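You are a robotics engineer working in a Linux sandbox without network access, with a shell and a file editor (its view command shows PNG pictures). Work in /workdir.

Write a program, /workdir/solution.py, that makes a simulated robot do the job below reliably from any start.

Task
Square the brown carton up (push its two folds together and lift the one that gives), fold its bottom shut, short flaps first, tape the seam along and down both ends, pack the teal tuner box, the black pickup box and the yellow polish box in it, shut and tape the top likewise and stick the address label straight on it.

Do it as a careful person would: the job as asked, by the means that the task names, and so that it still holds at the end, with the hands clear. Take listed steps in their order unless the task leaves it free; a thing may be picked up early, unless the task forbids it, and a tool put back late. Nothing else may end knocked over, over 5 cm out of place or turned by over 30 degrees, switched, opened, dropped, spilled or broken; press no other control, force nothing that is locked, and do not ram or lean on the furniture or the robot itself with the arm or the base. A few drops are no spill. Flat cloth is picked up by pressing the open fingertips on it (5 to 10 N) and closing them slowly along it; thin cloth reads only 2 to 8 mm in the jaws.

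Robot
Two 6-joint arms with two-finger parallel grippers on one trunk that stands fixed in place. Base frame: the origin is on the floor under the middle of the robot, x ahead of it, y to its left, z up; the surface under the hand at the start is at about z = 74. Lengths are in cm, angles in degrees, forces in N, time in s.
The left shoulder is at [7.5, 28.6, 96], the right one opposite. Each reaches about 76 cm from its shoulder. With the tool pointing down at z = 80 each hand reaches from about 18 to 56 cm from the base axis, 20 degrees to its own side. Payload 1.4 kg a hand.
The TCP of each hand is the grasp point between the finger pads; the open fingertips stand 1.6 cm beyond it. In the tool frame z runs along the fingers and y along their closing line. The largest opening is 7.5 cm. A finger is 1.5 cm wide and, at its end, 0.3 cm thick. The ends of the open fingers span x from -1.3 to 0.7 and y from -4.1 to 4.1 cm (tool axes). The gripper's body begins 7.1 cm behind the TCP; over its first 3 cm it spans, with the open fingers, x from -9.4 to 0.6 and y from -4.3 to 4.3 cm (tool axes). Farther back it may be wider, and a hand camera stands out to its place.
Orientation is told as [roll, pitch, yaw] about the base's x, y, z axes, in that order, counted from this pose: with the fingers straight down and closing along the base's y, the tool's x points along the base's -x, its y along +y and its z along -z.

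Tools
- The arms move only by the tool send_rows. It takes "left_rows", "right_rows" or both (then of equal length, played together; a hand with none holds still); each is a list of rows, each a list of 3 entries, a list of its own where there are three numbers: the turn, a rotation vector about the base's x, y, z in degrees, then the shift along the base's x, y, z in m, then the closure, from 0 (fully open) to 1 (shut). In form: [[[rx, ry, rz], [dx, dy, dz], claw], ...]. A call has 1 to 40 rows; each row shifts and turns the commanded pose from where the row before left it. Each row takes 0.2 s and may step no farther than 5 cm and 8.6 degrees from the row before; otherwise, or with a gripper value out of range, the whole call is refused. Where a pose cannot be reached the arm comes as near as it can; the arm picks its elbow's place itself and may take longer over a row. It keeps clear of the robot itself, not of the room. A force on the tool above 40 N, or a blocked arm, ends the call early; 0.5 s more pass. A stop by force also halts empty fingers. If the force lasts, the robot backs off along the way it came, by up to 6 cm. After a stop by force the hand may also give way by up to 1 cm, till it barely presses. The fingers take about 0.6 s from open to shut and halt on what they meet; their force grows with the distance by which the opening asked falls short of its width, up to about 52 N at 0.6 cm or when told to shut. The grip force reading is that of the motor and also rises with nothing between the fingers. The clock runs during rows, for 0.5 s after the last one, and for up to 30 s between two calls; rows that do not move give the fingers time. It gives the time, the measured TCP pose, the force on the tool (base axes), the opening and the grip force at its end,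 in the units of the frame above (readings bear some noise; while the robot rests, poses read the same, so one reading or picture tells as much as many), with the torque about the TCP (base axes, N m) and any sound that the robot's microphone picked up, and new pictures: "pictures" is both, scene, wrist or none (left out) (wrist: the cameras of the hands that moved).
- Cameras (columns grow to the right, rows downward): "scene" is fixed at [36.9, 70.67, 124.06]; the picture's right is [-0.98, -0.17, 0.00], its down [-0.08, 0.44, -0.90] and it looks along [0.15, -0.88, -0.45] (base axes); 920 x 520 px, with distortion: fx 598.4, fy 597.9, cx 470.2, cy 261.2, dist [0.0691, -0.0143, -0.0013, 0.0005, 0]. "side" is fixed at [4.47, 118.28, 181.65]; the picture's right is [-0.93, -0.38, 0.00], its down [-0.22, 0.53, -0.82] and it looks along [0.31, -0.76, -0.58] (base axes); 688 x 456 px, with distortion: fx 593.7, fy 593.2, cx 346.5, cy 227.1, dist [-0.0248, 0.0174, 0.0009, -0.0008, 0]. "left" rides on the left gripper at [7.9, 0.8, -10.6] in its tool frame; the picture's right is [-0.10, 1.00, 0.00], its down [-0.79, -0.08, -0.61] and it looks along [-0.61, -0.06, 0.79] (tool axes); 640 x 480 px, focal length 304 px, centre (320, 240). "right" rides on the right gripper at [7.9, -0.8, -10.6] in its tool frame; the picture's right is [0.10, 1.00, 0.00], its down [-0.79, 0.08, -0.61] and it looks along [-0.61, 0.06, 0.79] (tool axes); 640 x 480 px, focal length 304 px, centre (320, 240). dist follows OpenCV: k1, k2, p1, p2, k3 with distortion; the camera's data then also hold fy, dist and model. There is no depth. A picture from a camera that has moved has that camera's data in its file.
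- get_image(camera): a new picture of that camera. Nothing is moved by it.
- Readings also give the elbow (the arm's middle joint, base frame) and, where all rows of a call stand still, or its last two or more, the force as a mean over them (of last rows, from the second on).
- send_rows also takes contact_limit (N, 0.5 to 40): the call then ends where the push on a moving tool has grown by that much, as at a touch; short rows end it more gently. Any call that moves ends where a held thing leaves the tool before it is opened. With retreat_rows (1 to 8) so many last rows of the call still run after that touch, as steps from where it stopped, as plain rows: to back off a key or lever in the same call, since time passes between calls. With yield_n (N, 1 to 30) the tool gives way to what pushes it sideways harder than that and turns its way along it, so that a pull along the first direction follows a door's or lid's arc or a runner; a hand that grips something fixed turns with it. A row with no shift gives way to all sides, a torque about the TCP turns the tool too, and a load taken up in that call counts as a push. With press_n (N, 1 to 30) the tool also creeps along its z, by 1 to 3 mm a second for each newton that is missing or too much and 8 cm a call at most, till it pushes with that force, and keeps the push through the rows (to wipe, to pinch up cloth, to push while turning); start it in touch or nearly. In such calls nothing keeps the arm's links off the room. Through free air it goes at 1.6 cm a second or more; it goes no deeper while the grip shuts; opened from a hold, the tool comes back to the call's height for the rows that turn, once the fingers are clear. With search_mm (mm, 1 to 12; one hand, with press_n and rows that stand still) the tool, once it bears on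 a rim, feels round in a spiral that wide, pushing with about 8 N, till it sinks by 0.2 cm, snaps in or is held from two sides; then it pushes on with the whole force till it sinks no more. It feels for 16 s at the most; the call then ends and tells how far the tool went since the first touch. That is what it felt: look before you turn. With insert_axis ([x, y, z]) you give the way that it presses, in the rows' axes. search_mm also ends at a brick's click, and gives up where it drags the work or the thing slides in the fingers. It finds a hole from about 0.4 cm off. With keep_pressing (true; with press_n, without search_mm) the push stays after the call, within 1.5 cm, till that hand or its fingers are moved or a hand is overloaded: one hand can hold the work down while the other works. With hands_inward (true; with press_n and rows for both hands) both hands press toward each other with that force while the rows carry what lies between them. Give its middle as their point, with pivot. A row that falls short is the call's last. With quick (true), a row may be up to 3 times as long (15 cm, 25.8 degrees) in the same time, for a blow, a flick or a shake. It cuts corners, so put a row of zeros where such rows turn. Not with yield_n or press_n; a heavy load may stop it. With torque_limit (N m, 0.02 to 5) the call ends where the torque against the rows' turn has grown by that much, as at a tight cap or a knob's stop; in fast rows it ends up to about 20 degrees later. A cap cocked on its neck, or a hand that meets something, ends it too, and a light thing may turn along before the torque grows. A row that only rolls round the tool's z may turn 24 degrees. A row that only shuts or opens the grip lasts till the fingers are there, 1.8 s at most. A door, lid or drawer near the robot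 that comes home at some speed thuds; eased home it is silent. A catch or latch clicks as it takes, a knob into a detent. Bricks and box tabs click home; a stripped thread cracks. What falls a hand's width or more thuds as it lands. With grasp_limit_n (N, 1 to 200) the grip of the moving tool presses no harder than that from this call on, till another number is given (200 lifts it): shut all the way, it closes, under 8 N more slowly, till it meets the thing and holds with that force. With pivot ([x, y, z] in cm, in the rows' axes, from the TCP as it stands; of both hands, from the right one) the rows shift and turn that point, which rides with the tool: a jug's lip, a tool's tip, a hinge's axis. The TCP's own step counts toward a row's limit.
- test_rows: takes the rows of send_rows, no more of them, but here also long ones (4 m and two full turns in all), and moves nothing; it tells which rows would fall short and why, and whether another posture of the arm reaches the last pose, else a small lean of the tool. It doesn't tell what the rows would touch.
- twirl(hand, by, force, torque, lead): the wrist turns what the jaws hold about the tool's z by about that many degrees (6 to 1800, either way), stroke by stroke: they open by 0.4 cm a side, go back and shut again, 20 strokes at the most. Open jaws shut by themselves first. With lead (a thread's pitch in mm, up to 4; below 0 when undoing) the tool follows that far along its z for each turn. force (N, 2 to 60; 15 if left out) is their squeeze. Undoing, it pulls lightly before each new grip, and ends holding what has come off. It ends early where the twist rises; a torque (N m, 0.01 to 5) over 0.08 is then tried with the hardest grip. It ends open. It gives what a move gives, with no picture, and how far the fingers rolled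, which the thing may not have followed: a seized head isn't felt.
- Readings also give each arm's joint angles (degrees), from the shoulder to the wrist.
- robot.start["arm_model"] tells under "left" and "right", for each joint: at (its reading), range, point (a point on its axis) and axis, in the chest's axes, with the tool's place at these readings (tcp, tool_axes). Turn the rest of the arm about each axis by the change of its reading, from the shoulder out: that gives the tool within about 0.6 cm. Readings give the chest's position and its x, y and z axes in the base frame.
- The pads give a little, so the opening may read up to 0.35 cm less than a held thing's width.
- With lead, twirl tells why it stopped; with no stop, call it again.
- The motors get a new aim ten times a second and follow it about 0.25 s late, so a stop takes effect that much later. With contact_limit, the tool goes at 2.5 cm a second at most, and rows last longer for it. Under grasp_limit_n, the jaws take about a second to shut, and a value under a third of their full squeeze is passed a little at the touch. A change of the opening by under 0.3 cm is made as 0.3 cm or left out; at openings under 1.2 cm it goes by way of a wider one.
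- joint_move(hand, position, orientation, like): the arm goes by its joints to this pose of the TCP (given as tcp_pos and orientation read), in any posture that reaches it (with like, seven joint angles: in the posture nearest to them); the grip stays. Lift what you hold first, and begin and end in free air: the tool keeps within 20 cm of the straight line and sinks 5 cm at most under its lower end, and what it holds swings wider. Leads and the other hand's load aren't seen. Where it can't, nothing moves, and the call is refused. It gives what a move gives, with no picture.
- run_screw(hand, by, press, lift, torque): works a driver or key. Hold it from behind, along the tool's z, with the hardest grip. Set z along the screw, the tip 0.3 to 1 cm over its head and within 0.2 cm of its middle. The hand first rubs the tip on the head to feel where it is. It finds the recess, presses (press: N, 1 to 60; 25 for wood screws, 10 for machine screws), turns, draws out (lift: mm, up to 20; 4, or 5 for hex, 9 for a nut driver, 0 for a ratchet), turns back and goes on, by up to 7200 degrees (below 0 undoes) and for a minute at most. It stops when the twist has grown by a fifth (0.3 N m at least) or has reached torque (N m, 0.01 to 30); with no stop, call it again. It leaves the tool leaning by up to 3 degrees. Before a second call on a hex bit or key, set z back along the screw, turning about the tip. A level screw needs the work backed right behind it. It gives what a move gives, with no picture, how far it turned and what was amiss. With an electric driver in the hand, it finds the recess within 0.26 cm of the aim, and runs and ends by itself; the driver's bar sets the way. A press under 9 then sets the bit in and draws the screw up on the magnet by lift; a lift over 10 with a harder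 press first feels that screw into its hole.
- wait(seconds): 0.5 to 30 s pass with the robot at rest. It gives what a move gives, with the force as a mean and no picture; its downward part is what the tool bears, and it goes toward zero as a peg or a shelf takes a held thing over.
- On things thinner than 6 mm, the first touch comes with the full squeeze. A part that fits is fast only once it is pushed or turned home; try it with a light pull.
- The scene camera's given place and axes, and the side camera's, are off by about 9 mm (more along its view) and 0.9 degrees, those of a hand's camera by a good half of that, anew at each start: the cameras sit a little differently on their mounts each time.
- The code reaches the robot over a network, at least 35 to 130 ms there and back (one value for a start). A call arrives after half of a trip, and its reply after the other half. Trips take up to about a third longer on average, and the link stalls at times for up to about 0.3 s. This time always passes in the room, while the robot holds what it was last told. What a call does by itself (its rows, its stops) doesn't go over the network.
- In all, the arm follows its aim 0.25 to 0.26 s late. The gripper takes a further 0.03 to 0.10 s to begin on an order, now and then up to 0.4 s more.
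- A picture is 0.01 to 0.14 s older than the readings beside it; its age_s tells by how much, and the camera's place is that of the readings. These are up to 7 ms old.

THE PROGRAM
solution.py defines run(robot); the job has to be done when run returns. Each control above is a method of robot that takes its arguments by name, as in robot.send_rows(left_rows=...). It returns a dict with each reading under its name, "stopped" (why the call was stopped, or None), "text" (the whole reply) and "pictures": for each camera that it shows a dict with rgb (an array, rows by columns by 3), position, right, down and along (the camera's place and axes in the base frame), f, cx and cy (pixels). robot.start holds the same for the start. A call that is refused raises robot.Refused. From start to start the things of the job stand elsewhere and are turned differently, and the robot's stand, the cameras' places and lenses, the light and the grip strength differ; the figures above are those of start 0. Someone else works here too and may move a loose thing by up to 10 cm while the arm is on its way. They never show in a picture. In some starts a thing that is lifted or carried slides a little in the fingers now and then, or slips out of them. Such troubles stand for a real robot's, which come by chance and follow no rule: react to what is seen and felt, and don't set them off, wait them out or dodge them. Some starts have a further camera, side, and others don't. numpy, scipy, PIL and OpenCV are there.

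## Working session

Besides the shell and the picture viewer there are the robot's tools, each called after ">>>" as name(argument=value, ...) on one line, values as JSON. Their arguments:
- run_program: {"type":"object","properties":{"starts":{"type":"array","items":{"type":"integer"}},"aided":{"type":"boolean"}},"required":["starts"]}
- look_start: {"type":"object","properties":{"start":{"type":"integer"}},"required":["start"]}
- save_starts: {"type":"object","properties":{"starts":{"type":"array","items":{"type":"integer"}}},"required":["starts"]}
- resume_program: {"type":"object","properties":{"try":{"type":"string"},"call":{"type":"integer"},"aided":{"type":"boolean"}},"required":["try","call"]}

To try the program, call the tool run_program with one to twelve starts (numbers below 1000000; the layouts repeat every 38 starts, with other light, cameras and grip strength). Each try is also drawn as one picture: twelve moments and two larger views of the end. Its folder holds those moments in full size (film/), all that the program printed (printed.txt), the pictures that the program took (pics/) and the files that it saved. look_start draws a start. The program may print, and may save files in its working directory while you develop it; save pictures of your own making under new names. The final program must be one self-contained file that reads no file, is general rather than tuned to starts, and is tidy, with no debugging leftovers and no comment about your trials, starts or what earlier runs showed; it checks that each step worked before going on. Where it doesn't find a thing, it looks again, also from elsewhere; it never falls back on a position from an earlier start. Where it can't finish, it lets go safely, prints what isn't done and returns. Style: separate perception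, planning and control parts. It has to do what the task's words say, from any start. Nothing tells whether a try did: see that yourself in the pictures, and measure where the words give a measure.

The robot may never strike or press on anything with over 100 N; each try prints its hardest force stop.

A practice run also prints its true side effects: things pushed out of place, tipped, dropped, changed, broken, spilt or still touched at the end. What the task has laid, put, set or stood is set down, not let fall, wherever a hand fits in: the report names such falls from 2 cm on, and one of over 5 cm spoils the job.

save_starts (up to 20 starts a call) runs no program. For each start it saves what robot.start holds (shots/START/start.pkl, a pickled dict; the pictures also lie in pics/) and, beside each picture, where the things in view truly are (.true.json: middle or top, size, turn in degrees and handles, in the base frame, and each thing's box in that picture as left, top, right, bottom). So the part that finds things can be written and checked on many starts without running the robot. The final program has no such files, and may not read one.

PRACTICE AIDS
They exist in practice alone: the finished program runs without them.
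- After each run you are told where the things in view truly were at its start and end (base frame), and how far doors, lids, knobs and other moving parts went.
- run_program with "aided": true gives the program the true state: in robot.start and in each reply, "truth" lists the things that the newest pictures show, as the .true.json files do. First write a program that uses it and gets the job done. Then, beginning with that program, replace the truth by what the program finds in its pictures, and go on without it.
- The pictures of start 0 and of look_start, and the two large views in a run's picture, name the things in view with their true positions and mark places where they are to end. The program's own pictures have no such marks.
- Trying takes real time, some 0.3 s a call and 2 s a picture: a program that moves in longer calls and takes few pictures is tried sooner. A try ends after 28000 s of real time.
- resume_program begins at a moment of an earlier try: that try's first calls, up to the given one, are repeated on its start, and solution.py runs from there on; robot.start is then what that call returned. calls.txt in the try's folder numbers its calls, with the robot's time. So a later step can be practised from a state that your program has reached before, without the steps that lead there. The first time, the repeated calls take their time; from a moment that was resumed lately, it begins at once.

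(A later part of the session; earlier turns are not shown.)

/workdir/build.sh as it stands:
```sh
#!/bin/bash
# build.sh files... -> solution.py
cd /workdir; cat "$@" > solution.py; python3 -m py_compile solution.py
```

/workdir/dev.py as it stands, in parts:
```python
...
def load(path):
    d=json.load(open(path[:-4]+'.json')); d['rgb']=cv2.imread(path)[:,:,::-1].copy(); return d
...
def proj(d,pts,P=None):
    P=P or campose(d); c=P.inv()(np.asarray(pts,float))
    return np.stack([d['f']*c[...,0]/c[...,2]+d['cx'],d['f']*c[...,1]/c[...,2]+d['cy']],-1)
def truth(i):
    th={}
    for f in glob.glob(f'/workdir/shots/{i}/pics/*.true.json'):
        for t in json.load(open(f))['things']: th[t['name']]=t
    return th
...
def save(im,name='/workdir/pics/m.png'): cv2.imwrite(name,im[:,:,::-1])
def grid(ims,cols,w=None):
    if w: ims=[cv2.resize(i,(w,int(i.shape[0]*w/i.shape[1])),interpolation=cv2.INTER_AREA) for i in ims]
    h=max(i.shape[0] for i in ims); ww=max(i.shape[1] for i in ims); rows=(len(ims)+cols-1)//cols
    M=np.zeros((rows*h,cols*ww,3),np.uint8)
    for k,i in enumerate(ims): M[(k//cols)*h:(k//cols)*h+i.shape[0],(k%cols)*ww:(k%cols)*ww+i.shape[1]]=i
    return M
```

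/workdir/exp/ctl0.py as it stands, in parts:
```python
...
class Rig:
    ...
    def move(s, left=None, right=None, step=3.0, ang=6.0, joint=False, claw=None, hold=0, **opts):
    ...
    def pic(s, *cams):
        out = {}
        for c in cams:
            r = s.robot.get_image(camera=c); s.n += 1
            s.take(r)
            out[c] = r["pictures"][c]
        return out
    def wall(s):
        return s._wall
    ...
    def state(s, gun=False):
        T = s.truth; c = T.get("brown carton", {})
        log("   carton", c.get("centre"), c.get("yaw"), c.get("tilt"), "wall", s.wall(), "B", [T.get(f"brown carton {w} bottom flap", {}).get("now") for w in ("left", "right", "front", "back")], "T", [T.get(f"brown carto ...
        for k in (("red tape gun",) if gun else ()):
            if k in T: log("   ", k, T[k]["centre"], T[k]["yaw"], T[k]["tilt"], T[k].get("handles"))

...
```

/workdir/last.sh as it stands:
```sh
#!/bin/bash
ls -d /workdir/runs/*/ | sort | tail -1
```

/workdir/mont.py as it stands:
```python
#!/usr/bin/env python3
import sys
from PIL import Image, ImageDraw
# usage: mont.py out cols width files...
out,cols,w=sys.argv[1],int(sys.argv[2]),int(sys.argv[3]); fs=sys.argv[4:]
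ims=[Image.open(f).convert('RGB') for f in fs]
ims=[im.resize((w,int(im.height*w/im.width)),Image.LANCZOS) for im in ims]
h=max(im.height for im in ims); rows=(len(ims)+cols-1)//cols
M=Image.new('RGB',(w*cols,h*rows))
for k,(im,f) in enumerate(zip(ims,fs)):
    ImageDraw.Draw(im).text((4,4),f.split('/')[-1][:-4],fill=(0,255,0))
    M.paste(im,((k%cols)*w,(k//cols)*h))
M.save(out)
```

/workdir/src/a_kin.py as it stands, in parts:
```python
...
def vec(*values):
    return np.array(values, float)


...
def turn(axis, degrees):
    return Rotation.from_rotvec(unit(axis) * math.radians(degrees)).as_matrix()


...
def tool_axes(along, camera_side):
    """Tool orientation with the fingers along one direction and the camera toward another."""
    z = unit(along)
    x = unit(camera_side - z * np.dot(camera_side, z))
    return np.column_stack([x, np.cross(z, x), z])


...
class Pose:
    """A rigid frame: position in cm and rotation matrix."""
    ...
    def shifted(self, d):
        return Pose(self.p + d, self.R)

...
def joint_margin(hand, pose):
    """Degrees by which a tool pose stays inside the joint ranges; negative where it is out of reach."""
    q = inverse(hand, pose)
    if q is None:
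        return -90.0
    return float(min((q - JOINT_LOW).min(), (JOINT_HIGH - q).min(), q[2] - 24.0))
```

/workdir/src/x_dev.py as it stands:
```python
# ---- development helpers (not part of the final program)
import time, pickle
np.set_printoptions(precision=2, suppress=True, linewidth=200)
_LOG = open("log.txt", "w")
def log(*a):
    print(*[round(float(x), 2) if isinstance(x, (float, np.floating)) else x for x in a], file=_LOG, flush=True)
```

>>> resume_program(try="runs/006_start35", call=25, aided=true)

```text
start 35: the program ran to its end; ended at 85 s after 25 calls; force stops 1, the hardest at 40 N; side effects: post gun is still touched; picture: runs/007_start35/film.png
truly, at the start (base frame, cm): brown carton middle [46.5, 5.5, 74.2], turned -90.0 degrees; teal tuner box middle [42.6, -37.8, 76.0], turned 83.0 degrees; brown carton inside top [42.0, 5.5, 82.3], turned -90.0 degrees; black pickup box middle [34.5, -32.0, 75.7], turned -90.0 degrees; yellow polish box middle [48.4, -27.3, 75.7], turned 3.0 degrees; address label middle [63.5, -33.0, 81.5], turned -90.0 degrees; brown carton front bottom flap middle [37.4, 5.5, 74.2], turned to 0.0 degrees (shut 90.0, open 0.0); brown carton left bottom flap middle [37.8, 8.5, 74.8], turned to 0.0 degrees (shut 90.0, open 0.0); brown carton back bottom flap middle [37.4, -10.5, 75.1], turned to 0.0 degrees (shut 90.0, open 0.0); brown carton left wall middle [46.5, 8.5, 74.8], turned to 2.0 degrees (shut 90.0, open 0.0); brown carton back wall middle [46.5, -10.5, 75.1], turned to 178.0 degrees (shut 90.0, open 0.0); brown carton back top flap middle [55.6, -10.5, 75.1], turned to 0.0 degrees (shut 90.0, open 0.0); brown carton left top flap middle [55.2, 8.5, 74.8], turned to 0.0 degrees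 (shut 90.0, open 0.0); brown carton front top flap middle [55.6, 5.5, 74.2], turned to 0.0 degrees (shut 90.0, open 0.0); red tape gun middle [48.9, 27.2, 76.9], turned 5.0 degrees; label feeder middle [66.1, -33.0, 77.7], turned -90.0 degrees
truly, at the end (base frame, cm): brown carton middle [46.6, 7.3, 74.2], turned -90.0 degrees; teal tuner box middle [42.6, -37.8, 76.0], turned 83.0 degrees; brown carton inside top [42.1, 7.3, 82.3], turned -90.0 degrees; black pickup box middle [34.5, -32.0, 75.7], turned -90.0 degrees; yellow polish box middle [48.4, -27.3, 75.7], turned 3.0 degrees; address label middle [63.5, -33.0, 81.5], turned -90.0 degrees; brown carton left wall middle [46.6, 10.8, 77.2], turned to 19.0 degrees (shut 90.0, open 0.0); red tape gun middle [48.9, 27.7, 76.9], turned 6.0 degrees; brown carton back wall middle [46.5, -7.9, 79.8], turned to 161.0 degrees (shut 90.0, open 0.0); brown carton left bottom flap middle [37.8, 10.8, 77.2], turned to 0.0 degrees (shut 90.0, open 0.0); brown carton right wall middle [46.5, -11.4, 76.8], turned to 19.0 degrees (shut 90.0, open 0.0); brown carton left top flap middle [55.3, 10.7, 77.2], turned to 0.0 degrees (shut 90.0, open 0.0); brown carton back bottom flap middle [37.4, -7.8, 79.8], turned to 0.0 degrees (shut 90.0, open 0.0); brown carton right bottom flap middle [37.8, -11.3, 76.8], turned to -0.0 degrees (shut 90.0, open 0.0); brown carton front bottom flap middle [37.4, 7.3, 74.2], turned to 0.1 degrees (shut 90.0, open 0.0); brown carton back top flap middle [55.7, -7.9, 79.8], turned to 0.0 degrees (shut 90.0, open 0.0)
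truly, parts that move: brown carton front bottom flap turns from 90 (shut) to 0 (open) degrees: 0 at the start, 0 to 0.1 on the way, 0.1 at the end; brown carton left bottom flap turns from 90 (shut) to 0 (open) degrees: 0 at the start, 0 to 0 on the way, 0 at the end; brown carton back bottom flap turns from 90 (shut) to 0 (open) degrees: 0 at the start, 0 to 0 on the way, 0 at the end; brown carton left wall turns from 90 (shut) to 0 (open) degrees: 2 at the start, 2 to 68.5 on the way, 19 at the end; brown carton back wall turns from 90 (shut) to 0 (open) degrees: 178 at the start, 111.5 to 178 on the way, 161 at the end; brown carton back top flap turns from 90 (shut) to 0 (open) degrees: 0 at the start, 0 to 0 on the way, 0 at the end; brown carton left top flap turns from 90 (shut) to 0 (open) degrees: 0 at the start, 0 to 0 on the way, 0 at the end; brown carton front top flap turns from 90 (shut) to 0 (open) degrees: 0 at the start, 0 to 0.1 on the way, 0.1 at the end
```

```bash
cd $(/workdir/last.sh); cut -c1-170 log.txt
```

```text
   carton [46.4, 7.7, 74.4] -90.0 1 wall 68.5 B [0.0, -0.0, 0.1, 0.0] T [0.0, -0.0, None, None]
#2 t41.8  r at [ 46.44 -17.3   88.32] [16.  0. -1.] err [ 0.04  0.41 -0.08] [ 0.8  0.2 -0.7] F [5.8, 0.6, -0.2] gap 0.0 
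     ['stops so far: 1, the hardest at 40 N']
   carton [46.5, 7.8, 74.2] -90.0 0 wall 19.6 B [0.0, -0.0, 0.1, 0.0] T [0.0, -0.0, 0.1, None]
   carton [46.5, 7.8, 74.2] -90.0 0 wall 19.6 B [0.0, -0.0, 0.1, 0.0] T [0.0, -0.0, 0.1, None]
#5 t47.4  l at [46.47 19.36 75.97] [-32.  -1.  -0.] err [ 0.07 -0.54  0.38] [-1.5 -0.7 -0.2] F [2.6, -0.8, 4.7] gap 0.0 
     ['stops so far: 1, the hardest at 40 N']
#6 t51.4  r at [46.6  -3.11 90.67] [17. -0.  0.] err [0.2  0.6  0.12] [ 1.7 -0.5  0. ] F [0.8, 0.5, 1.3] gap 0.0 
     ['stops so far: 1, the hardest at 40 N']
   carton [46.5, 7.3, 74.4] -90.0 1 wall 19.1 B [0.0, -0.0, 0.1, 0.0] T [0.0, -0.0, 0.1, 0.0]
#8 t54.6  r at [ 46.42 -15.29  88.43] [16.  0. -1.] err [0.02 0.42 0.03] [ 0.8  0.1 -0.7] F [4.9, 1.2, 0.1] gap 0.0 
     ['stops so far: 1, the hardest at 40 N']
   carton [46.5, 7.3, 74.4] -90.0 1 wall 19.1 B [0.0, -0.0, 0.1, 0.0] T [0.0, -0.0, 0.1, 0.0]
   carton [46.5, 7.3, 74.4] -90.0 1 wall 19.1 B [0.0, -0.0, 0.1, 0.0] T [0.0, -0.0, 0.1, 0.0]
  !! margin right 0.66 [28.92 64.5  24.66 83.46 76.91 29.77]
#11 t63.4  r at [46.42 -0.24 90.5 ] [17. -1.  0.] err [0.02 0.7  0.2 ] [ 1.8 -0.8  0.1] F [-6.2, -3.2, -0.2] gap 0.0 
     ['stops so far: 1, the hardest at 40 N']
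   carton [46.5, 7.3, 74.4] -90.0 1 wall 19.1 B [0.0, -0.0, 0.1, 0.0] T [0.0, -0.0, 0.1, 0.0]
#13 t67.0  r at [ 46.42 -15.33  88.36] [16. -0. -0.] err [ 0.02  0.38 -0.04] [ 0.8 -0.1 -0.5] F [5.7, 1.4, 0.2] gap 0.0 
     ['stops so far: 1, the hardest at 40 N']
   carton [46.5, 7.3, 74.4] -90.0 1 wall 19.0 B [0.0, -0.0, 0.1, 0.0] T [0.0, -0.0, 0.1, 0.0]
   carton [46.6, 7.3, 74.3] -90.0 1 wall 19.0 B [0.0, -0.0, 0.1, 0.0] T [0.0, -0.0, 0.1, 0.0]
  !! margin right -90.0 None
#16 t76.0  r at [46.4   1.38 89.36] [17. -0.  0.] err [ 0.   -0.38 -0.22] [ 1.6 -0.4  0.1] F [1.2, 0.6, -2.3] gap 0.0 
     ['right hand out of reach, approached as far as the arm can: row 19 (row 19: joint 4 at its end (1 is at the shoulder); short by 1.1 cm and 0.0 degrees)', 'stops so 
   carton [46.6, 7.3, 74.3] -90.0 1 wall 19.0 B [0.0, -0.0, 0.1, 0.0] T [0.0, -0.0, 0.1, 0.0]
  !! margin right -90.0 [12.55 44.27 66.39 66.01 75.37 12.98]
#18 t80.2  r at [ 46.31 -16.16  88.37] [16.  0. -0.] err [-0.09 -0.45 -0.03] [ 0.8 -0.  -0.5] F [4.4, 1.0, 0.7] gap 0.0 
     ['stops so far: 1, the hardest at 40 N']
   carton [46.6, 7.3, 74.3] -90.0 1 wall 19.0 B [0.0, -0.0, 0.1, 0.0] T [0.0, -0.0, 0.1, 0.0]
   carton [46.6, 7.3, 74.2] -90.0 0 wall 19.0 B [0.0, -0.0, 0.1, 0.0] T [0.0, -0.0, 0.1, 0.0]
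```

```bash
cd /workdir
cat > /tmp/t.py <<'E'
exec(open('/workdir/dev.py').read())
from scipy.optimize import least_squares
D='/workdir/runs/004_start35/pics/'
names=['001','002','004','006','008','010']
ds=[load(D+n+'_left.png') for n in names]
sift=cv2.SIFT_create(4000,contrastThreshold=0.005)
fe=[]
for d in ds:
    g=cv2.cvtColor(d['rgb'],cv2.COLOR_RGB2GRAY)
    print(g.shape, len(sift.detect(g,None)))
# rectify views onto plane z=79.3 using reading poses
G=Pose([48.9,27.2,0],turn(Z,5))
out=[]
for d in ds[:2]:
    u,v=np.meshgrid(np.arange(-19,19,0.04),np.arange(11,-11,-0.04))
    uv=proj(d,G(np.stack([u,v,np.full_like(u,79.3)],-1))).astype(np.float32)
    im=cv2.remap(d['rgb'],uv[...,0],uv[...,1],cv2.INTER_CUBIC)
    for x in range(-18,19,2): cv2.line(im,(int((x+19)*25),0),(int((x+19)*25),549),(0,90,255) if x%10==0 else (120,160,200),1)
    for y in range(-10,11,2): cv2.line(im,(0,int((11-y)*25)),(949,int((11-y)*25)),(0,90,255) if y%10==0 else (120,160,200),1)
    out.append(im)
save(grid(out,2))
E
python3 /tmp/t.py
```

```text
(480, 640) 2522
(480, 640) 2396
(480, 640) 2098
(480, 640) 2275
(480, 640) 2552
(480, 640) 2289
```

View /workdir/pics/m.png

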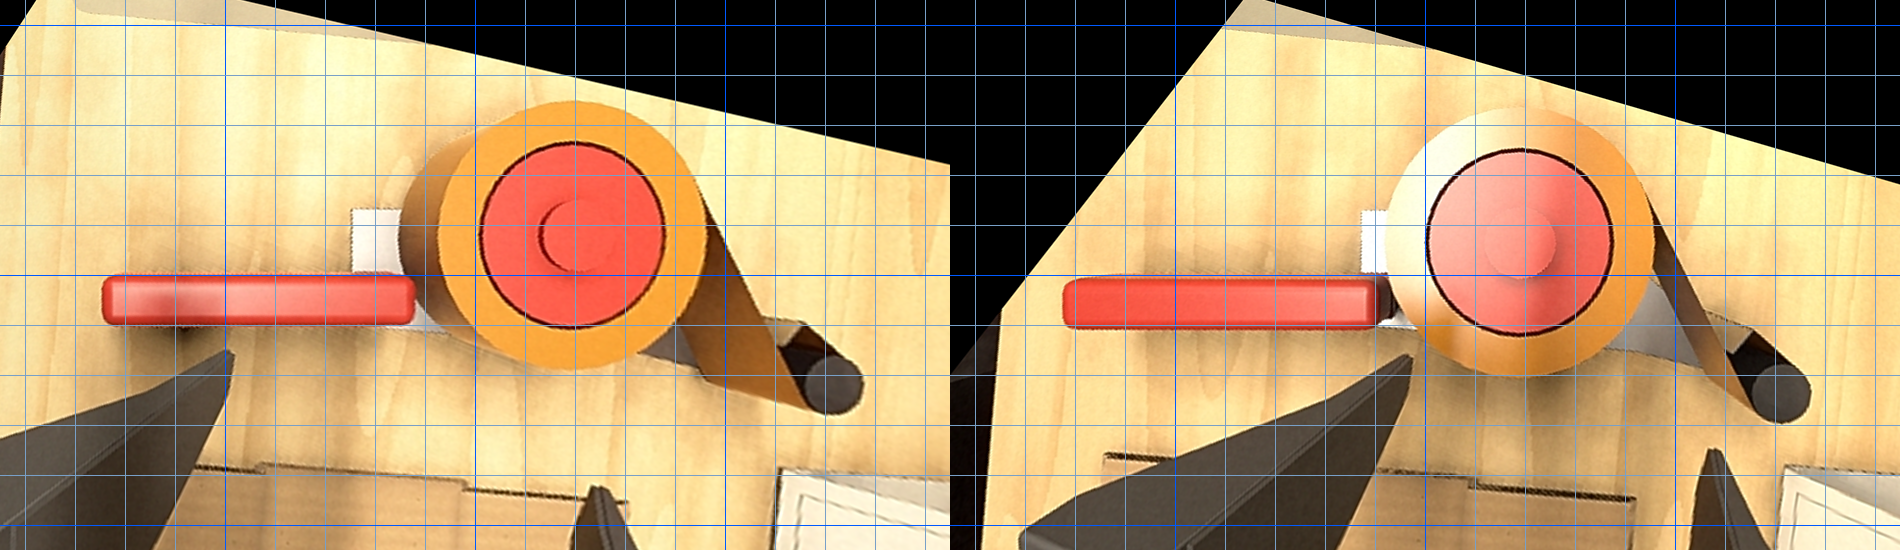

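```bash
cd /workdir
cat > /tmp/t.py <<'E'
exec(open('/workdir/dev.py').read())
import itertools
ROLLER=vec(14.15,-5.05,0)
def gunpose(p,e,h):
    hd=e*math.cos(math.radians(h))+Z*math.sin(math.radians(h)); xg=-hd
    zg=np.cross(-e,Z); yg=np.cross(zg,xg); R=np.column_stack([xg,yg,zg])
    return Pose(p-R@ROLLER,R)
def grasp(tau,flip=False,gx=-6.5):
    z=-Z*math.cos(math.radians(tau))+X*math.sin(math.radians(tau))
    return Pose((gx,-1.7,0),tool_axes(z,(X if flip else -X)+(Z if flip else -Z)*1e-3*np.sign(tau)))
def path(c,e,top):
    return [gunpose(c-e*12.5+Z*(top-4),e,86),gunpose(c-e*12.5+Z*(top+1),e,86),gunpose(c+Z*(top+1),e,45),gunpose(c+e*12.5+Z*(top+1),e,35),gunpose(c+e*12.5+Z*(top-6),e,35),gunpose(c+e*12.5+Z*(top-6),e,62)]
for hand in ('left','right'):
 for flip in (False,True):
  for tau in (-30,0,25,45,90):
    G=grasp(tau,flip); s=''
    for top in (84.5,92.3):
        res=[]
        for psi in range(0,360,15):
            e=turn(Z,psi)@X
            best=max((min(joint_margin(hand,P@G) for P in path(vec(cx,cy,0),e,top)),cx,cy) for cx in (38,44,50) for cy in (-8,0,8))
            if best[0]>0: res.append(f"{psi}:{best[0]:.0f}@{best[1]},{best[2]}")
        s+=f"\n     top{top}: "+' '.join(res)
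    print(hand,'flip',flip,'tau',tau,s)
E
python3 /tmp/t.py
```

```text
left flip False tau -30 
     top84.5: 
     top92.3: 
left flip False tau 0 
     top84.5: 
     top92.3: 
left flip False tau 25 
     top84.5: 
     top92.3: 
left flip False tau 45 
     top84.5: 
     top92.3: 
left flip False tau 90 
     top84.5: 
     top92.3: 
left flip True tau -30 
     top84.5: 
     top92.3: 45:2@50,-8 60:0@50,-8
left flip True tau 0 
     top84.5: 15:18@38,0 30:34@38,-8 45:41@50,-8 60:29@50,8 75:15@50,8 90:2@50,8
     top92.3: 15:11@38,0 30:37@38,-8 45:44@44,-8 60:42@50,8 75:32@50,8 90:26@50,8 105:11@50,8
left flip True tau 25 
     top84.5: 45:29@38,-8 60:39@44,-8 75:40@44,0 90:41@50,8 105:6@44,8
     top92.3: 45:29@38,-8 60:31@50,0 75:32@50,8 90:29@38,8
left flip True tau 45 
     top84.5: 60:24@38,0 75:24@44,8 90:24@38,8
     top92.3: 75:13@38,8
left flip True tau 90 
     top84.5: 
     top92.3: 
right flip False tau -30 
     top84.5: 
     top92.3: 
right flip False tau 0 
     top84.5: 
     top92.3: 
right flip False tau 25 
     top84.5: 
     top92.3: 
right flip False tau 45 
     top84.5: 
     top92.3: 
right flip False tau 90 
     top84.5: 
     top92.3: 
right flip True tau -30 
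     top84.5: 
     top92.3: 120:0@50,8 135:4@50,8
right flip True tau 0 
     top84.5: 90:19@44,-8 105:33@50,-8 120:36@50,0 135:33@50,8 150:18@50,8 165:6@50,8
     top92.3: 90:19@44,-8 105:36@50,-8 120:44@50,0 135:46@50,8 150:34@50,8 165:26@44,8 180:13@38,8
right flip True tau 25 
     top84.5: 120:27@50,-8 135:37@50,-8 150:39@44,8 165:41@38,8 180:3@38,0
     top92.3: 120:27@50,-8 135:29@44,-8 150:32@38,8 165:23@38,0
right flip True tau 45 
     top84.5: 135:24@44,-8 150:24@38,0 165:16@38,-8
     top92.3: 135:0@38,-8
right flip True tau 90 
     top84.5: 
     top92.3: 
```

```bash
cd /workdir
cat > exp/e4.py <<'E'
def run(robot):
    g = Rig(robot)
    c = g.truth["brown carton"]; C = Pose(c["centre"][:2] + [74.0], turn(Z, c["yaw"]))
    ex, ey = C.R[:, 0], C.R[:, 1]
    def tip(p, lean=0):
        R = turn(ey, lean) @ tool_axes(-Z, -ey)
        return Pose(p - R[:, 2] * 1.6, R)
    g.move(left=tip(C(-13, 0, 10), -25), right=tip(C(28, 0, 10), 15), claw={"left": 1, "right": 1}, joint=True)
    g.move(left=tip(C(-12.5, 0, 1.5), -25), right=tip(C(28, 0, 1.5), 15))
    g.move(left=tip(C(-12.5, 0, 0.15), -25), right=tip(C(28, 0, 0.5), 15), step=0.5)
    g.move(left=tip(C(-10.0, 0, 0.15), -33), right=tip(C(26.5, 0, 0.6), 25), step=0.4, ang=2, hold=1, pictures="wrist"); g.state()
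    g.move(left=tip(C(-9.5, 0, 0.1), -33), right=tip(C(25.5, 0, 0.6), 28), step=0.4, hold=1, pictures="wrist"); g.state()
    def at(ph, pre, lean=28, dz=0, out=0):
        a = math.radians(ph); s = 8 * (1 - math.cos(a)) * 0.6
        return tip(C(-9.5 + s, 0, 0.1), -33), tip(C(12.5 + s + 16 * math.cos(a) - pre + out, 0, 16 * math.sin(a) + dz), lean)
    for ph in (6, 12, 20, 30, 45, 60, 75, 90, 100):
        l, r = at(ph, 3.0 if ph < 25 else 1.5, 28 + max(0, ph - 45) * 0.3)
        g.move(left=l, right=r, step=0.8, pictures="wrist")
        g.state()
    g.pic("scene", "side")
E
./build.sh src/a_kin.py src/x_dev.py exp/ctl0.py exp/e4.py
```

```text
(no output)
```

>>> run_program(starts=[35], aided=true)

```text
start 35: the program ran to its end; ended at 23 s after 16 calls; force stops 1, the hardest at 42 N; side effects: post carton is still touched; picture: runs/008_start35/film.png
truly, at the start (base frame, cm): brown carton middle [46.5, 5.5, 74.2], turned -90.0 degrees; teal tuner box middle [42.6, -37.8, 76.0], turned 83.0 degrees; brown carton inside top [42.0, 5.5, 82.3], turned -90.0 degrees; black pickup box middle [34.5, -32.0, 75.7], turned -90.0 degrees; yellow polish box middle [48.4, -27.3, 75.7], turned 3.0 degrees; address label middle [63.5, -33.0, 81.5], turned -90.0 degrees; brown carton front bottom flap middle [37.4, 5.5, 74.2], turned to 0.0 degrees (shut 90.0, open 0.0); brown carton left bottom flap middle [37.8, 8.5, 74.8], turned to 0.0 degrees (shut 90.0, open 0.0); brown carton back bottom flap middle [37.4, -10.5, 75.1], turned to 0.0 degrees (shut 90.0, open 0.0); brown carton left wall middle [46.5, 8.5, 74.8], turned to 2.0 degrees (shut 90.0, open 0.0); brown carton back wall middle [46.5, -10.5, 75.1], turned to 178.0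 degrees (shut 90.0, open 0.0); brown carton back top flap middle [55.6, -10.5, 75.1], turned to 0.0 degrees (shut 90.0, open 0.0); brown carton left top flap middle [55.2, 8.5, 74.8], turned to 0.0 degrees (shut 90.0, open 0.0); brown carton front top flap middle [55.6, 5.5, 74.2], turned to 0.0 degrees (shut 90.0, open 0.0); red tape gun middle [48.9, 27.2, 76.9], turned 5.0 degrees; label feeder middle [66.1, -33.0, 77.7], turned -90.0 degrees
truly, at the end (base frame, cm): brown carton middle [47.3, -1.2, 74.2], turned -92.0 degrees; teal tuner box middle [42.6, -37.8, 76.0], turned 83.0 degrees; brown carton inside top [42.8, -1.1, 82.3], turned -92.0 degrees; black pickup box middle [34.2, -33.3, 75.7], turned -92.0 degrees; yellow polish box middle [48.3, -30.3, 75.7], turned -2.0 degrees; address label middle [63.5, -33.0, 81.5], turned -90.0 degrees; brown carton left wall middle [47.4, 1.8, 74.8], turned to 2.0 degrees (shut 90.0, open 0.0); brown carton left bottom flap middle [38.6, 2.0, 74.8], turned to 0.2 degrees (shut 90.0, open 0.0); brown carton left top flap middle [56.1, 1.5, 74.8], turned to 0.2 degrees (shut 90.0, open 0.0); brown carton front bottom flap middle [38.1, -1.0, 74.2], turned to 0.2 degrees (shut 90.0, open 0.0); brown carton front top flap middle [56.4, -1.5, 74.2], turned to 0.2 degrees (shut 90.0, open 0.0); brown carton back wall middle [46.8, -17.2, 75.1], turned to 178.0 degrees (shut 90.0, open 0.0); red tape gun middle [48.9, 26.9, 76.9], turned 5.0 degrees; brown carton back bottom flap middle [37.6, -16.9, 75.1], turned to 0.4 degrees (shut 90.0, open 0.0); brown carton back top flap middle [55.9, -17.5, 75.1], turned to 0.4 degrees (shut 90.0, open 0.0); leaflet middle [76.4, -2.5, 87.3], turned -90.0 degrees
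truly, parts that move: brown carton front bottom flap turns from 90 (shut) to 0 (open) degrees: 0 at the start, 0 to 0.2 on the way, 0.2 at the end; brown carton left bottom flap turns from 90 (shut) to 0 (open) degrees: 0 at the start, 0 to 0.2 on the way, 0.2 at the end; brown carton back bottom flap turns from 90 (shut) to 0 (open) degrees: 0 at the start, 0 to 0.4 on the way, 0.4 at the end; brown carton left wall turns from 90 (shut) to 0 (open) degrees: 2 at the start, 2 to 2.1 on the way, 2 at the end; brown carton back wall turns from 90 (shut) to 0 (open) degrees: 178 at the start, 178 to 178 on the way, 178 at the end; brown carton back top flap turns from 90 (shut) to 0 (open) degrees: 0 at the start, 0 to 0.4 on the way, 0.4 at the end; brown carton left top flap turns from 90 (shut) to 0 (open) degrees: 0 at the start, 0 to 0.2 on the way, 0.2 at the end; brown carton front top flap turns from 90 (shut) to 0 (open) degrees: 0 at the start, 0 to 0.2 on the way, 0.2 at the end
```

```bash
cd $(/workdir/last.sh); cut -c1-150 log.txt | sed 's/ B \[.*//'; cd pics; ../../../mont.py /workdir/pics/m.png 3 600 $(ls *_left.png | sed -n '3p') $(ls *_right.png | sed -n '3p;6p') $(ls *_right.png | tail -1) $(ls *_scene.png | tail -1) $(ls *_side.png | tail -1)
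```

```text
#1 t2.8  l at [46.21 19.23 85.49] [-24.   0.   0.] err [-0.29  0.05  0.04] [0.6 0.1 0.2] F [-6.5, -0.5, 0.6] gap 0.0 
#1 t2.8  r at [ 46.4  -22.96  85.57] [15.  0. -0.] err [-0.1  -0.05  0.02] [-0.5  0.1 -0.1] F [-4.0, -0.1, 0.8] gap 0.0 
#2 t4.0  l at [46.39 18.77 76.96] [-25.  -0.  -0.] err [-0.11  0.09  0.01] [ 0.3 -0.1 -0.1] F [1.0, 0.7, 1.4] gap 0.0 
#2 t4.0  r at [ 46.44 -22.9   77.3 ] [15.  0. -0.] err [-0.06  0.01  0.25] [-0.4  0.1 -0.2] F [0.0, 0.0, 1.5] gap 0.0 
#3 t5.1  l at [46.4  18.79 75.68] [-25.   0.   0.] err [-0.1   0.11  0.08] [ 0.3  0.1 -0. ] F [-1.4, 0.0, 0.8] gap 0.0 
#3 t5.1  r at [ 46.44 -22.91  76.14] [15.  0. -0.] err [-0.06  0.    0.09] [-0.4  0.3 -0.2] F [-3.2, 0.6, 1.6] gap 0.0 
#4 t7.1  l at [46.44 17.07 75.6 ] [-31.   0.   0.] err [-0.06  0.7   0.11] [ 1.9  0.2 -0. ] F [-4.7, 3.7, 6.8] gap 0.0 
#4 t7.1  r at [ 46.49 -22.02  76.01] [24.  0. -0.] err [-0.01 -0.34 -0.04] [-1.5  0.  -0.1] F [-5.4, -1.7, 0.6] gap 0.0 
   carton [46.6, 5.5, 74.2] -90.0 0 wall 2.0
#5 t8.4  l at [46.43 16.92 75.55] [-31.   0.  -0.] err [-0.07  1.05  0.11] [ 2.1  0.1 -0.1] F [2.8, 8.4, 8.7] gap 0.0 
#5 t8.4  r at [ 46.5  -21.9   75.85] [24. -0. -0.] err [-0.   -1.15 -0.16] [-3.8 -0.1 -0.1] F [-1.4, -5.9, 4.1] gap 0.0 
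   carton [46.6, 5.4, 74.2] -90.0 0 wall 2.0
#6 t9.4  l at [46.43 16.94 75.51] [-31.   0.  -0.] err [-0.07  1.09  0.07] [ 2.4  0.1 -0.1] F [0.2, 8.9, 10.6] gap 0.0 
#6 t9.4  r at [ 46.55 -21.89  76.43] [24. -0. -0.] err [ 0.05 -1.2  -0.66] [-3.8 -0.1 -0.1] F [1.9, -4.2, -2.5] gap 0.0 
   carton [46.6, 5.5, 74.3] -90.0 1 wall 2.0
#7 t10.6  l at [46.44 16.92 75.49] [-31.  -0.  -0.] err [-0.06  1.15  0.05] [ 2.5 -0.1 -0.2] F [2.2, 8.9, 10.2] gap 0.0 
#7 t10.6  r at [ 46.52 -21.79  77.94] [24. -0.  0.] err [ 0.02 -1.28 -0.8 ] [-3.8 -0.4 -0. ] F [0.7, -6.1, -1.7] gap 0.0 
   carton [46.6, 5.5, 74.7] -90.0 3 wall 2.0
#8 t11.8  l at [46.44 16.88 75.48] [-30.   0.  -0.] err [-0.06  1.3   0.04] [ 2.7 -0.  -0.2] F [0.7, 10.8, 10.0] gap 0.0 
#8 t11.8  r at [ 46.55 -21.56  80.11] [24. -0.  0.] err [ 0.05 -1.48 -0.78] [-4.2 -0.5  0.4] F [0.4, -7.3, -1.7] gap 0.0 
   carton [46.6, 5.5, 75.3] -90.0 6 wall 2.0
#9 t13.2  l at [46.42 16.52 75.5 ] [-30.   0.  -0.] err [-0.08  1.29  0.06] [ 2.8  0.1 -0.3] F [0.9, 9.2, 9.1] gap 0.0 
#9 t13.2  r at [ 46.47 -21.72  82.82] [25. -0.  0.] err [-0.03 -0.97 -0.59] [-3.3 -0.2 -0. ] F [1.1, -3.2, -2.2] gap 0.0 
   carton [46.6, 5.2, 76.1] -90.0 10 wall 2.0
#10 t14.8  l at [46.4  16.36 75.36] [-29.   0.  -0.] err [-0.1   1.89 -0.08] [ 4.   0.1 -0.4] F [-0.4, 15.1, 11.7] gap 0.0 
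#10 t14.8  r at [ 46.52 -20.75  86.01] [23. -1.  1.] err [ 0.02 -1.78 -0.72] [-4.8 -0.6  0.8] F [-1.2, -7.9, 0.7] gap 0.0 
   carton [46.6, 5.4, 77.1] -90.0 15 wall 2.0
#11 t16.3  l at [46.34 16.19 75.32] [-27.   0.  -1.] err [-0.16  2.72 -0.12] [ 6.   0.1 -0.5] F [-1.1, 19.6, 16.6] gap 0.0 
#11 t16.3  r at [ 46.57 -19.95  87.97] [23. -1.  1.] err [ 0.07 -3.19 -1.24] [-9.1 -1.   0.7] F [0.4, -14.5, 2.2] gap 0.0 
   carton [46.6, 5.6, 77.6] -90.0 18 wall 2.0
#12 t17.7  l at [46.29 15.98 75.27] [-25.   0.  -1.] err [-0.21  3.67 -0.17] [ 8.4  0.  -0.7] F [0.5, 24.9, 23.3] gap 0.0 
#12 t17.7  r at [ 46.47 -19.18  89.04] [23. -1.  1.] err [-0.03 -5.02 -1.69] [-13.9  -1.5   0.9] F [-3.6, -25.2, 6.4] gap 0.0 
   carton [46.6, 5.7, 77.9] -90.0 20 wall 2.0
#13 t19.1  l at [46.36 16.4  75.46] [-21.  -0.  -1.] err [-0.14  5.33  0.02] [12.  -0.2 -1. ] F [2.0, 3.9, 4.9] gap 0.0 stopped in row 4 (left hand): 
#13 t19.1  r at [ 46.12 -19.83  88.53] [18. -1.  2.] err [-0.38 -8.47 -2.67] [-23.2  -2.    2.1] F [-2.2, -0.4, -0.1] gap 0.0 stopped in row 4 (left h
     ['stops so far: 1, the hardest at 42 N', 'stopped in row 4 (left hand): the force on the tool passed its limit at 42 N (the readings are from aft
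   carton [46.5, 4.8, 74.3] -90.0 1 wall 2.0
#14 t22.5  l at [46.53 10.46 75.32] [-33.  -0.  -0.] err [ 0.03  0.22 -0.12] [ 0.3 -0.3 -0.1] F [-3.6, 7.1, 8.7] gap 0.0 
#14 t22.5  r at [46.6  -8.72 90.89] [48.  0. -1.] err [ 0.1   0.76 -0.01] [ 3.   0.3 -1.1] F [6.7, -0.7, -0.7] gap 0.0 
     ['stops so far: 1, the hardest at 42 N']
   carton [47.3, -1.2, 74.2] -92.0 0 wall 2.0
```

View /workdir/pics/m.png

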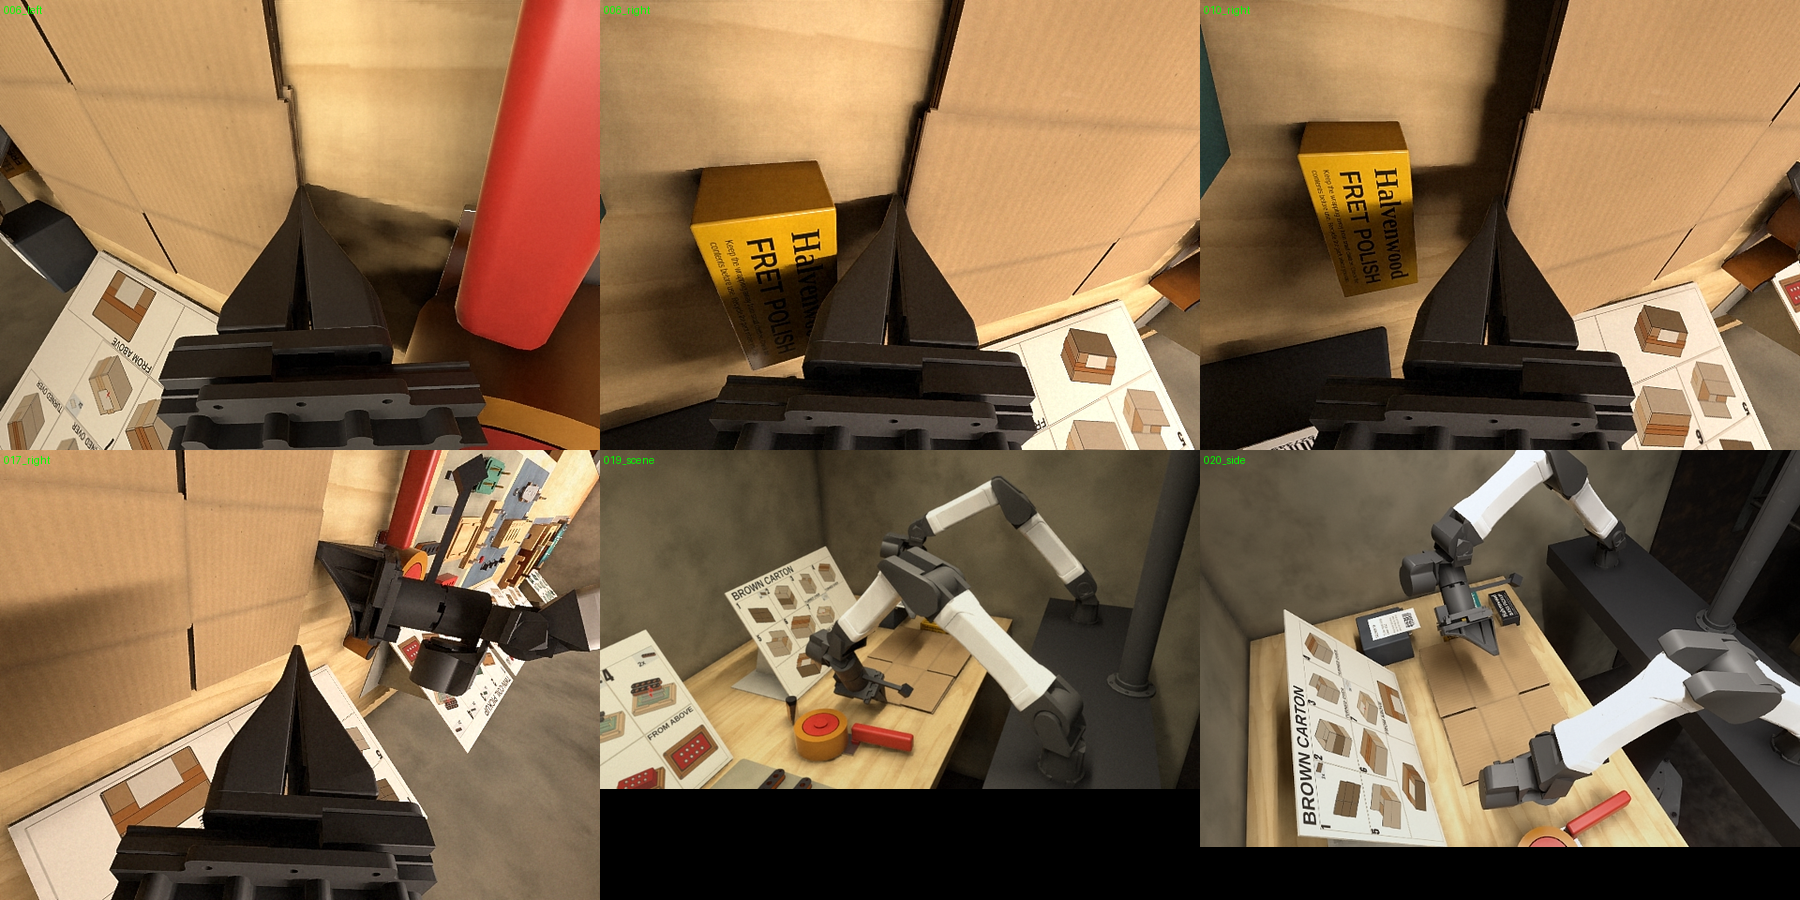

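```bash
cd /workdir; cat > exp/e5.py <<'E'
def run(robot):
    g = Rig(robot)
    def frame():
        c = g.truth["brown carton"]; return Pose(c["centre"][:2] + [74.0], turn(Z, c["yaw"]))
    C = frame(); ex, ey = C.R[:, 0], C.R[:, 1]
    def tip(p, lean=0):
        R = turn(ey, lean) @ tool_axes(-Z, -ey)
        return Pose(p - R[:, 2] * 1.6, R)
    g.move(left=tip(C(-13, 0, 10), -15), right=tip(C(28, 0, 10), 15), claw={"left": 1, "right": 1}, joint=True)
    for ll, rl, lz, rz in [(30, 0, .3, .3), (30, -10, .3, .3), (20, -10, .3, .3), (10, -10, .3, .3), (0, -10, .3, .3), (20, 5, .3, .3), (30, 15, .3, .9), (30, 25, .3, .9), (30, 25, .5, 1.1), (10, 10, .4, .9)]:
        log("== ", ll, rl, lz, rz)
        g.move(left=tip(C(-12.3, 0, 1.5), -min(ll, 25)), right=tip(C(27.8, 0, 1.5), min(rl, 15)), step=1.5)
        g.move(left=tip(C(-11.5, 0, lz), -ll), right=tip(C(27.3, 0, rz), rl), step=0.7)
        # command the deflection that ~20 N brings about, so that the lean stays as planned
        g.move(left=tip(C(-8.0, 0, lz + 0.035 * ll), -ll - 9), right=tip(C(22, 0, rz + 0.035 * rl), rl + 12), step=0.6, hold=1, pictures="scene"); g.state()
        g.move(right=g.cmd["right"].shifted(Z * 2.5), step=0.4, hold=1, pictures="scene"); g.state()
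        g.move(right=g.cmd["right"].shifted(Z * -2.5), step=0.6)
        g.move(left=tip(C(-11.5, 0, lz), -ll), right=tip(C(27.3, 0, rz), rl), step=0.8, pictures="scene"); g.state()
        if g.wall() > 5: break
        C = frame()
E
./build.sh src/a_kin.py src/x_dev.py exp/ctl0.py exp/e5.py
```

```text
(no output)
```

>>> run_program(starts=[35], aided=true)

```text
start 35: the program ran to its end; ended at 109 s after 61 calls; force stops 0; side effects: post carton left is still touched; post gun is still touched; picture: runs/009_start35/film.png
truly, at the start (base frame, cm): brown carton middle [46.5, 5.5, 74.2], turned -90.0 degrees; teal tuner box middle [42.6, -37.8, 76.0], turned 83.0 degrees; brown carton inside top [42.0, 5.5, 82.3], turned -90.0 degrees; black pickup box middle [34.5, -32.0, 75.7], turned -90.0 degrees; yellow polish box middle [48.4, -27.3, 75.7], turned 3.0 degrees; address label middle [63.5, -33.0, 81.5], turned -90.0 degrees; brown carton front bottom flap middle [37.4, 5.5, 74.2], turned to 0.0 degrees (shut 90.0, open 0.0); brown carton left bottom flap middle [37.8, 8.5, 74.8], turned to 0.0 degrees (shut 90.0, open 0.0); brown carton back bottom flap middle [37.4, -10.5, 75.1], turned to 0.0 degrees (shut 90.0, open 0.0); brown carton left wall middle [46.5, 8.5, 74.8], turned to 2.0 degrees (shut 90.0, open 0.0); brown carton back wall middle [46.5, -10.5, 75.1], turned to 178.0 degrees (shut 90.0, open 0.0); brown carton back top flap middle [55.6, -10.5, 75.1], turned to 0.0 degrees (shut 90.0, open 0.0); brown carton left top flap middle [55.2, 8.5, 74.8], turned to 0.0 degrees (shut 90.0, open 0.0); brown carton front top flap middle [55.6, 5.5, 74.2], turned to 0.0 degrees (shut 90.0, open 0.0); red tape gun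 middle [48.9, 27.2, 76.9], turned 5.0 degrees; label feeder middle [66.1, -33.0, 77.7], turned -90.0 degrees
truly, at the end (base frame, cm): brown carton middle [45.0, 21.6, 74.2], turned -88.0 degrees; teal tuner box middle [42.6, -37.8, 76.0], turned 83.0 degrees; brown carton inside top [40.6, 21.4, 82.3], turned -88.0 degrees; black pickup box middle [34.5, -32.0, 75.7], turned -90.0 degrees; yellow polish box middle [48.4, -27.3, 75.7], turned 3.0 degrees; address label middle [63.5, -33.0, 81.5], turned -90.0 degrees; brown carton left wall middle [44.9, 24.6, 74.8], turned to 2.0 degrees (shut 90.0, open 0.0); red tape gun middle [47.9, 36.4, 76.9], turned 9.0 degrees; brown carton right wall middle [45.6, 2.5, 74.5], turned to 2.0 degrees (shut 90.0, open 0.0); brown carton left bottom flap middle [36.2, 24.3, 74.8], turned to 0.0 degrees (shut 90.0, open 0.0); brown carton left top flap middle [53.7, 24.8, 74.8], turned to 0.0 degrees (shut 90.0, open 0.0); brown carton front bottom flap middle [35.9, 21.3, 74.2], turned to 0.1 degrees (shut 90.0, open 0.0); brown carton front top flap middle [54.2, 21.8, 74.2], turned to 0.1 degrees (shut 90.0, open 0.0); grey bar magnet middle [42.5, 43.5, 74.4], turned -90.0 degrees; brown carton back wall middle [45.5, 5.6, 75.1], turned to 178.0 degrees (shut 90.0, open 0.0); brown carton right bottom flap middle [36.8, 2.3, 74.5], turned to 0.0 degrees (shut 90.0, open 0.0)
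truly, parts that move: brown carton front bottom flap turns from 90 (shut) to 0 (open) degrees: 0 at the start, 0 to 0.1 on the way, 0.1 at the end; brown carton left bottom flap turns from 90 (shut) to 0 (open) degrees: 0 at the start, 0 to 0 on the way, 0 at the end; brown carton back bottom flap turns from 90 (shut) to 0 (open) degrees: 0 at the start, 0 to 0 on the way, 0 at the end; brown carton left wall turns from 90 (shut) to 0 (open) degrees: 2 at the start, 2 to 2 on the way, 2 at the end; brown carton back wall turns from 90 (shut) to 0 (open) degrees: 178 at the start, 178 to 178 on the way, 178 at the end; brown carton back top flap turns from 90 (shut) to 0 (open) degrees: 0 at the start, 0 to 0.1 on the way, 0.1 at the end; brown carton left top flap turns from 90 (shut) to 0 (open) degrees: 0 at the start, 0 to 0 on the way, 0 at the end; brown carton front top flap turns from 90 (shut) to 0 (open) degrees: 0 at the start, 0 to 0.1 on the way, 0.1 at the end
```

```bash
cd $(/workdir/last.sh); cat log.txt | sed 's/ B \[.*//; s/err.*F/F/; s/gap.*0 //' | awk '/==/{print; n=0; next} {n++; if (n==5||n==6||n==7||n==8||n==9||n==14) print}' | cut -c1-110
```

```text
==  30 0 0.3 0.3
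#4 t8.2  l at [46.38 17.07 75.65] [-32.  -0.  -0.] F [2.4, 14.7, 7.8] 
#4 t8.2  r at [ 46.36 -20.66  75.84] [ 2. -0.  1.] F [1.0, -15.8, 7.0] 
   carton [46.5, 5.8, 74.2] -90.0 0 wall 2.0
#5 t10.3  r at [ 46.32 -20.65  77.67] [ 2. -0.  1.] F [0.9, -12.1, -1.4] 
   carton [46.4, 5.8, 74.7] -90.0 2 wall 2.0
==  30 -10 0.3 0.3
#10 t18.5  l at [46.38 17.3  75.61] [-32.  -1.  -0.] F [1.1, 14.3, 9.3] 
#10 t18.5  r at [ 46.26 -20.26  75.92] [-8.  0.  1.] F [-3.0, -15.1, 2.9] 
   carton [46.5, 6.0, 74.2] -90.0 0 wall 2.0
#11 t20.7  r at [ 46.04 -20.23  77.88] [-8.  1.  1.] F [0.5, -12.4, -1.3] 
   carton [46.4, 6.0, 74.7] -91.0 3 wall 2.0
==  20 -10 0.3 0.3
#16 t28.9  l at [46.18 17.31 75.72] [-22.  -0.  -0.] F [-3.3, 13.7, 5.7] 
#16 t28.9  r at [ 46.13 -20.07  75.94] [-8.  0.  1.] F [-2.2, -15.3, 4.6] 
   carton [46.3, 6.2, 74.2] -90.0 0 wall 2.0
#17 t31.0  r at [ 46.08 -20.03  77.88] [-8.  1.  1.] F [1.2, -12.1, -2.2] 
   carton [46.3, 6.2, 74.7] -91.0 3 wall 2.0
==  10 -10 0.3 0.3
#22 t39.3  l at [46.09 17.54 75.62] [-11.   0.  -1.] F [4.1, 9.1, 4.0] 
#22 t39.3  r at [ 45.54 -19.73  75.86] [-8.  0.  1.] F [-2.3, -13.8, 3.1] 
   carton [46.1, 6.6, 74.2] -91.0 0 wall 2.0
#23 t41.5  r at [ 45.37 -19.68  78.  ] [-8.  1.  1.] F [1.0, -13.0, -1.5] 
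   carton [46.1, 6.6, 74.8] -91.0 3 wall 2.0
==  0 -10 0.3 0.3
#28 t49.7  l at [46.24 17.51 75.84] [-1.  0. -1.] F [3.5, 9.5, 4.4] 
#28 t49.7  r at [ 45.74 -19.53  75.98] [-8.  0.  1.] F [4.7, -12.0, 6.2] 
   carton [46.1, 6.7, 74.2] -91.0 0 wall 2.0
#29 t51.9  r at [ 45.58 -19.43  77.91] [-8.  0.  1.] F [0.6, -11.8, -1.2] 
   carton [46.1, 6.8, 74.7] -91.0 3 wall 2.0
==  20 5 0.3 0.3
#34 t60.5  l at [46.18 18.14 75.8 ] [-22.  -0.  -1.] F [-5.2, 11.0, 7.5] 
#34 t60.5  r at [ 45.58 -19.54  75.86] [7. 0. 1.] F [3.8, -14.9, 8.4] 
   carton [46.0, 7.0, 74.2] -91.0 0 wall 2.0
#35 t62.7  r at [ 45.56 -19.43  77.66] [ 7. -0.  1.] F [0.3, -12.7, -2.3] 
   carton [46.0, 7.1, 74.6] -91.0 2 wall 2.0
==  30 15 0.3 0.9
#40 t70.9  l at [46.08 16.17 76.63] [-39.   0.  -0.] F [-2.7, -0.2, 1.6] 
#40 t70.9  r at [ 45.62 -16.03  76.83] [26. -0.  0.] F [0.9, -1.0, 1.3] 
   carton [45.7, 11.5, 74.2] -90.0 0 wall 2.0
#41 t73.0  r at [ 45.76 -15.91  79.2 ] [26. -0.  0.] F [4.3, 0.3, -1.8] 
   carton [45.7, 11.6, 74.2] -90.0 0 wall 2.0
==  30 25 0.3 0.9
#46 t81.8  l at [45.67 21.1  76.55] [-39.  -0.  -0.] F [-0.8, 0.0, 1.1] 
#46 t81.8  r at [ 45.72 -11.31  76.88] [36. -0. -0.] F [0.6, -1.7, 0.7] 
   carton [45.5, 16.4, 74.2] -89.0 0 wall 2.0
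#47 t83.9  r at [ 45.84 -11.    79.4 ] [36. -0.  0.] F [0.7, -0.4, -1.0] 
   carton [45.5, 16.4, 74.2] -89.0 0 wall 2.0
==  30 25 0.5 1.1
#52 t92.3  l at [45.39 25.57 76.78] [-39.  -0.  -0.] F [-4.2, -0.7, 1.0] 
#52 t92.3  r at [45.89 -6.86 77.25] [36. -0.  0.] F [-3.2, -0.4, 1.9] 
   carton [45.2, 20.3, 74.3] -88.0 1 wall 2.0
#53 t94.5  r at [45.96 -6.67 79.5 ] [36. -0.  0.] F [1.1, -0.4, -2.0] 
   carton [45.2, 20.3, 74.2] -88.0 0 wall 2.0
==  10 10 0.4 0.9
#58 t102.9  l at [44.9  29.33 76.32] [-17.   0.  -0.] F [4.2, 4.5, 4.1] 
#58 t102.9  r at [45.94 -4.95 76.36] [15.  0.  0.] F [4.8, -7.5, 5.6] 
   carton [45.1, 21.5, 74.2] -88.0 0 wall 2.0
#59 t105.1  r at [45.84 -4.93 78.23] [15.  0.  0.] F [0.4, -8.1, -3.3] 
   carton [45.1, 21.5, 74.7] -88.0 3 wall 2.0
```

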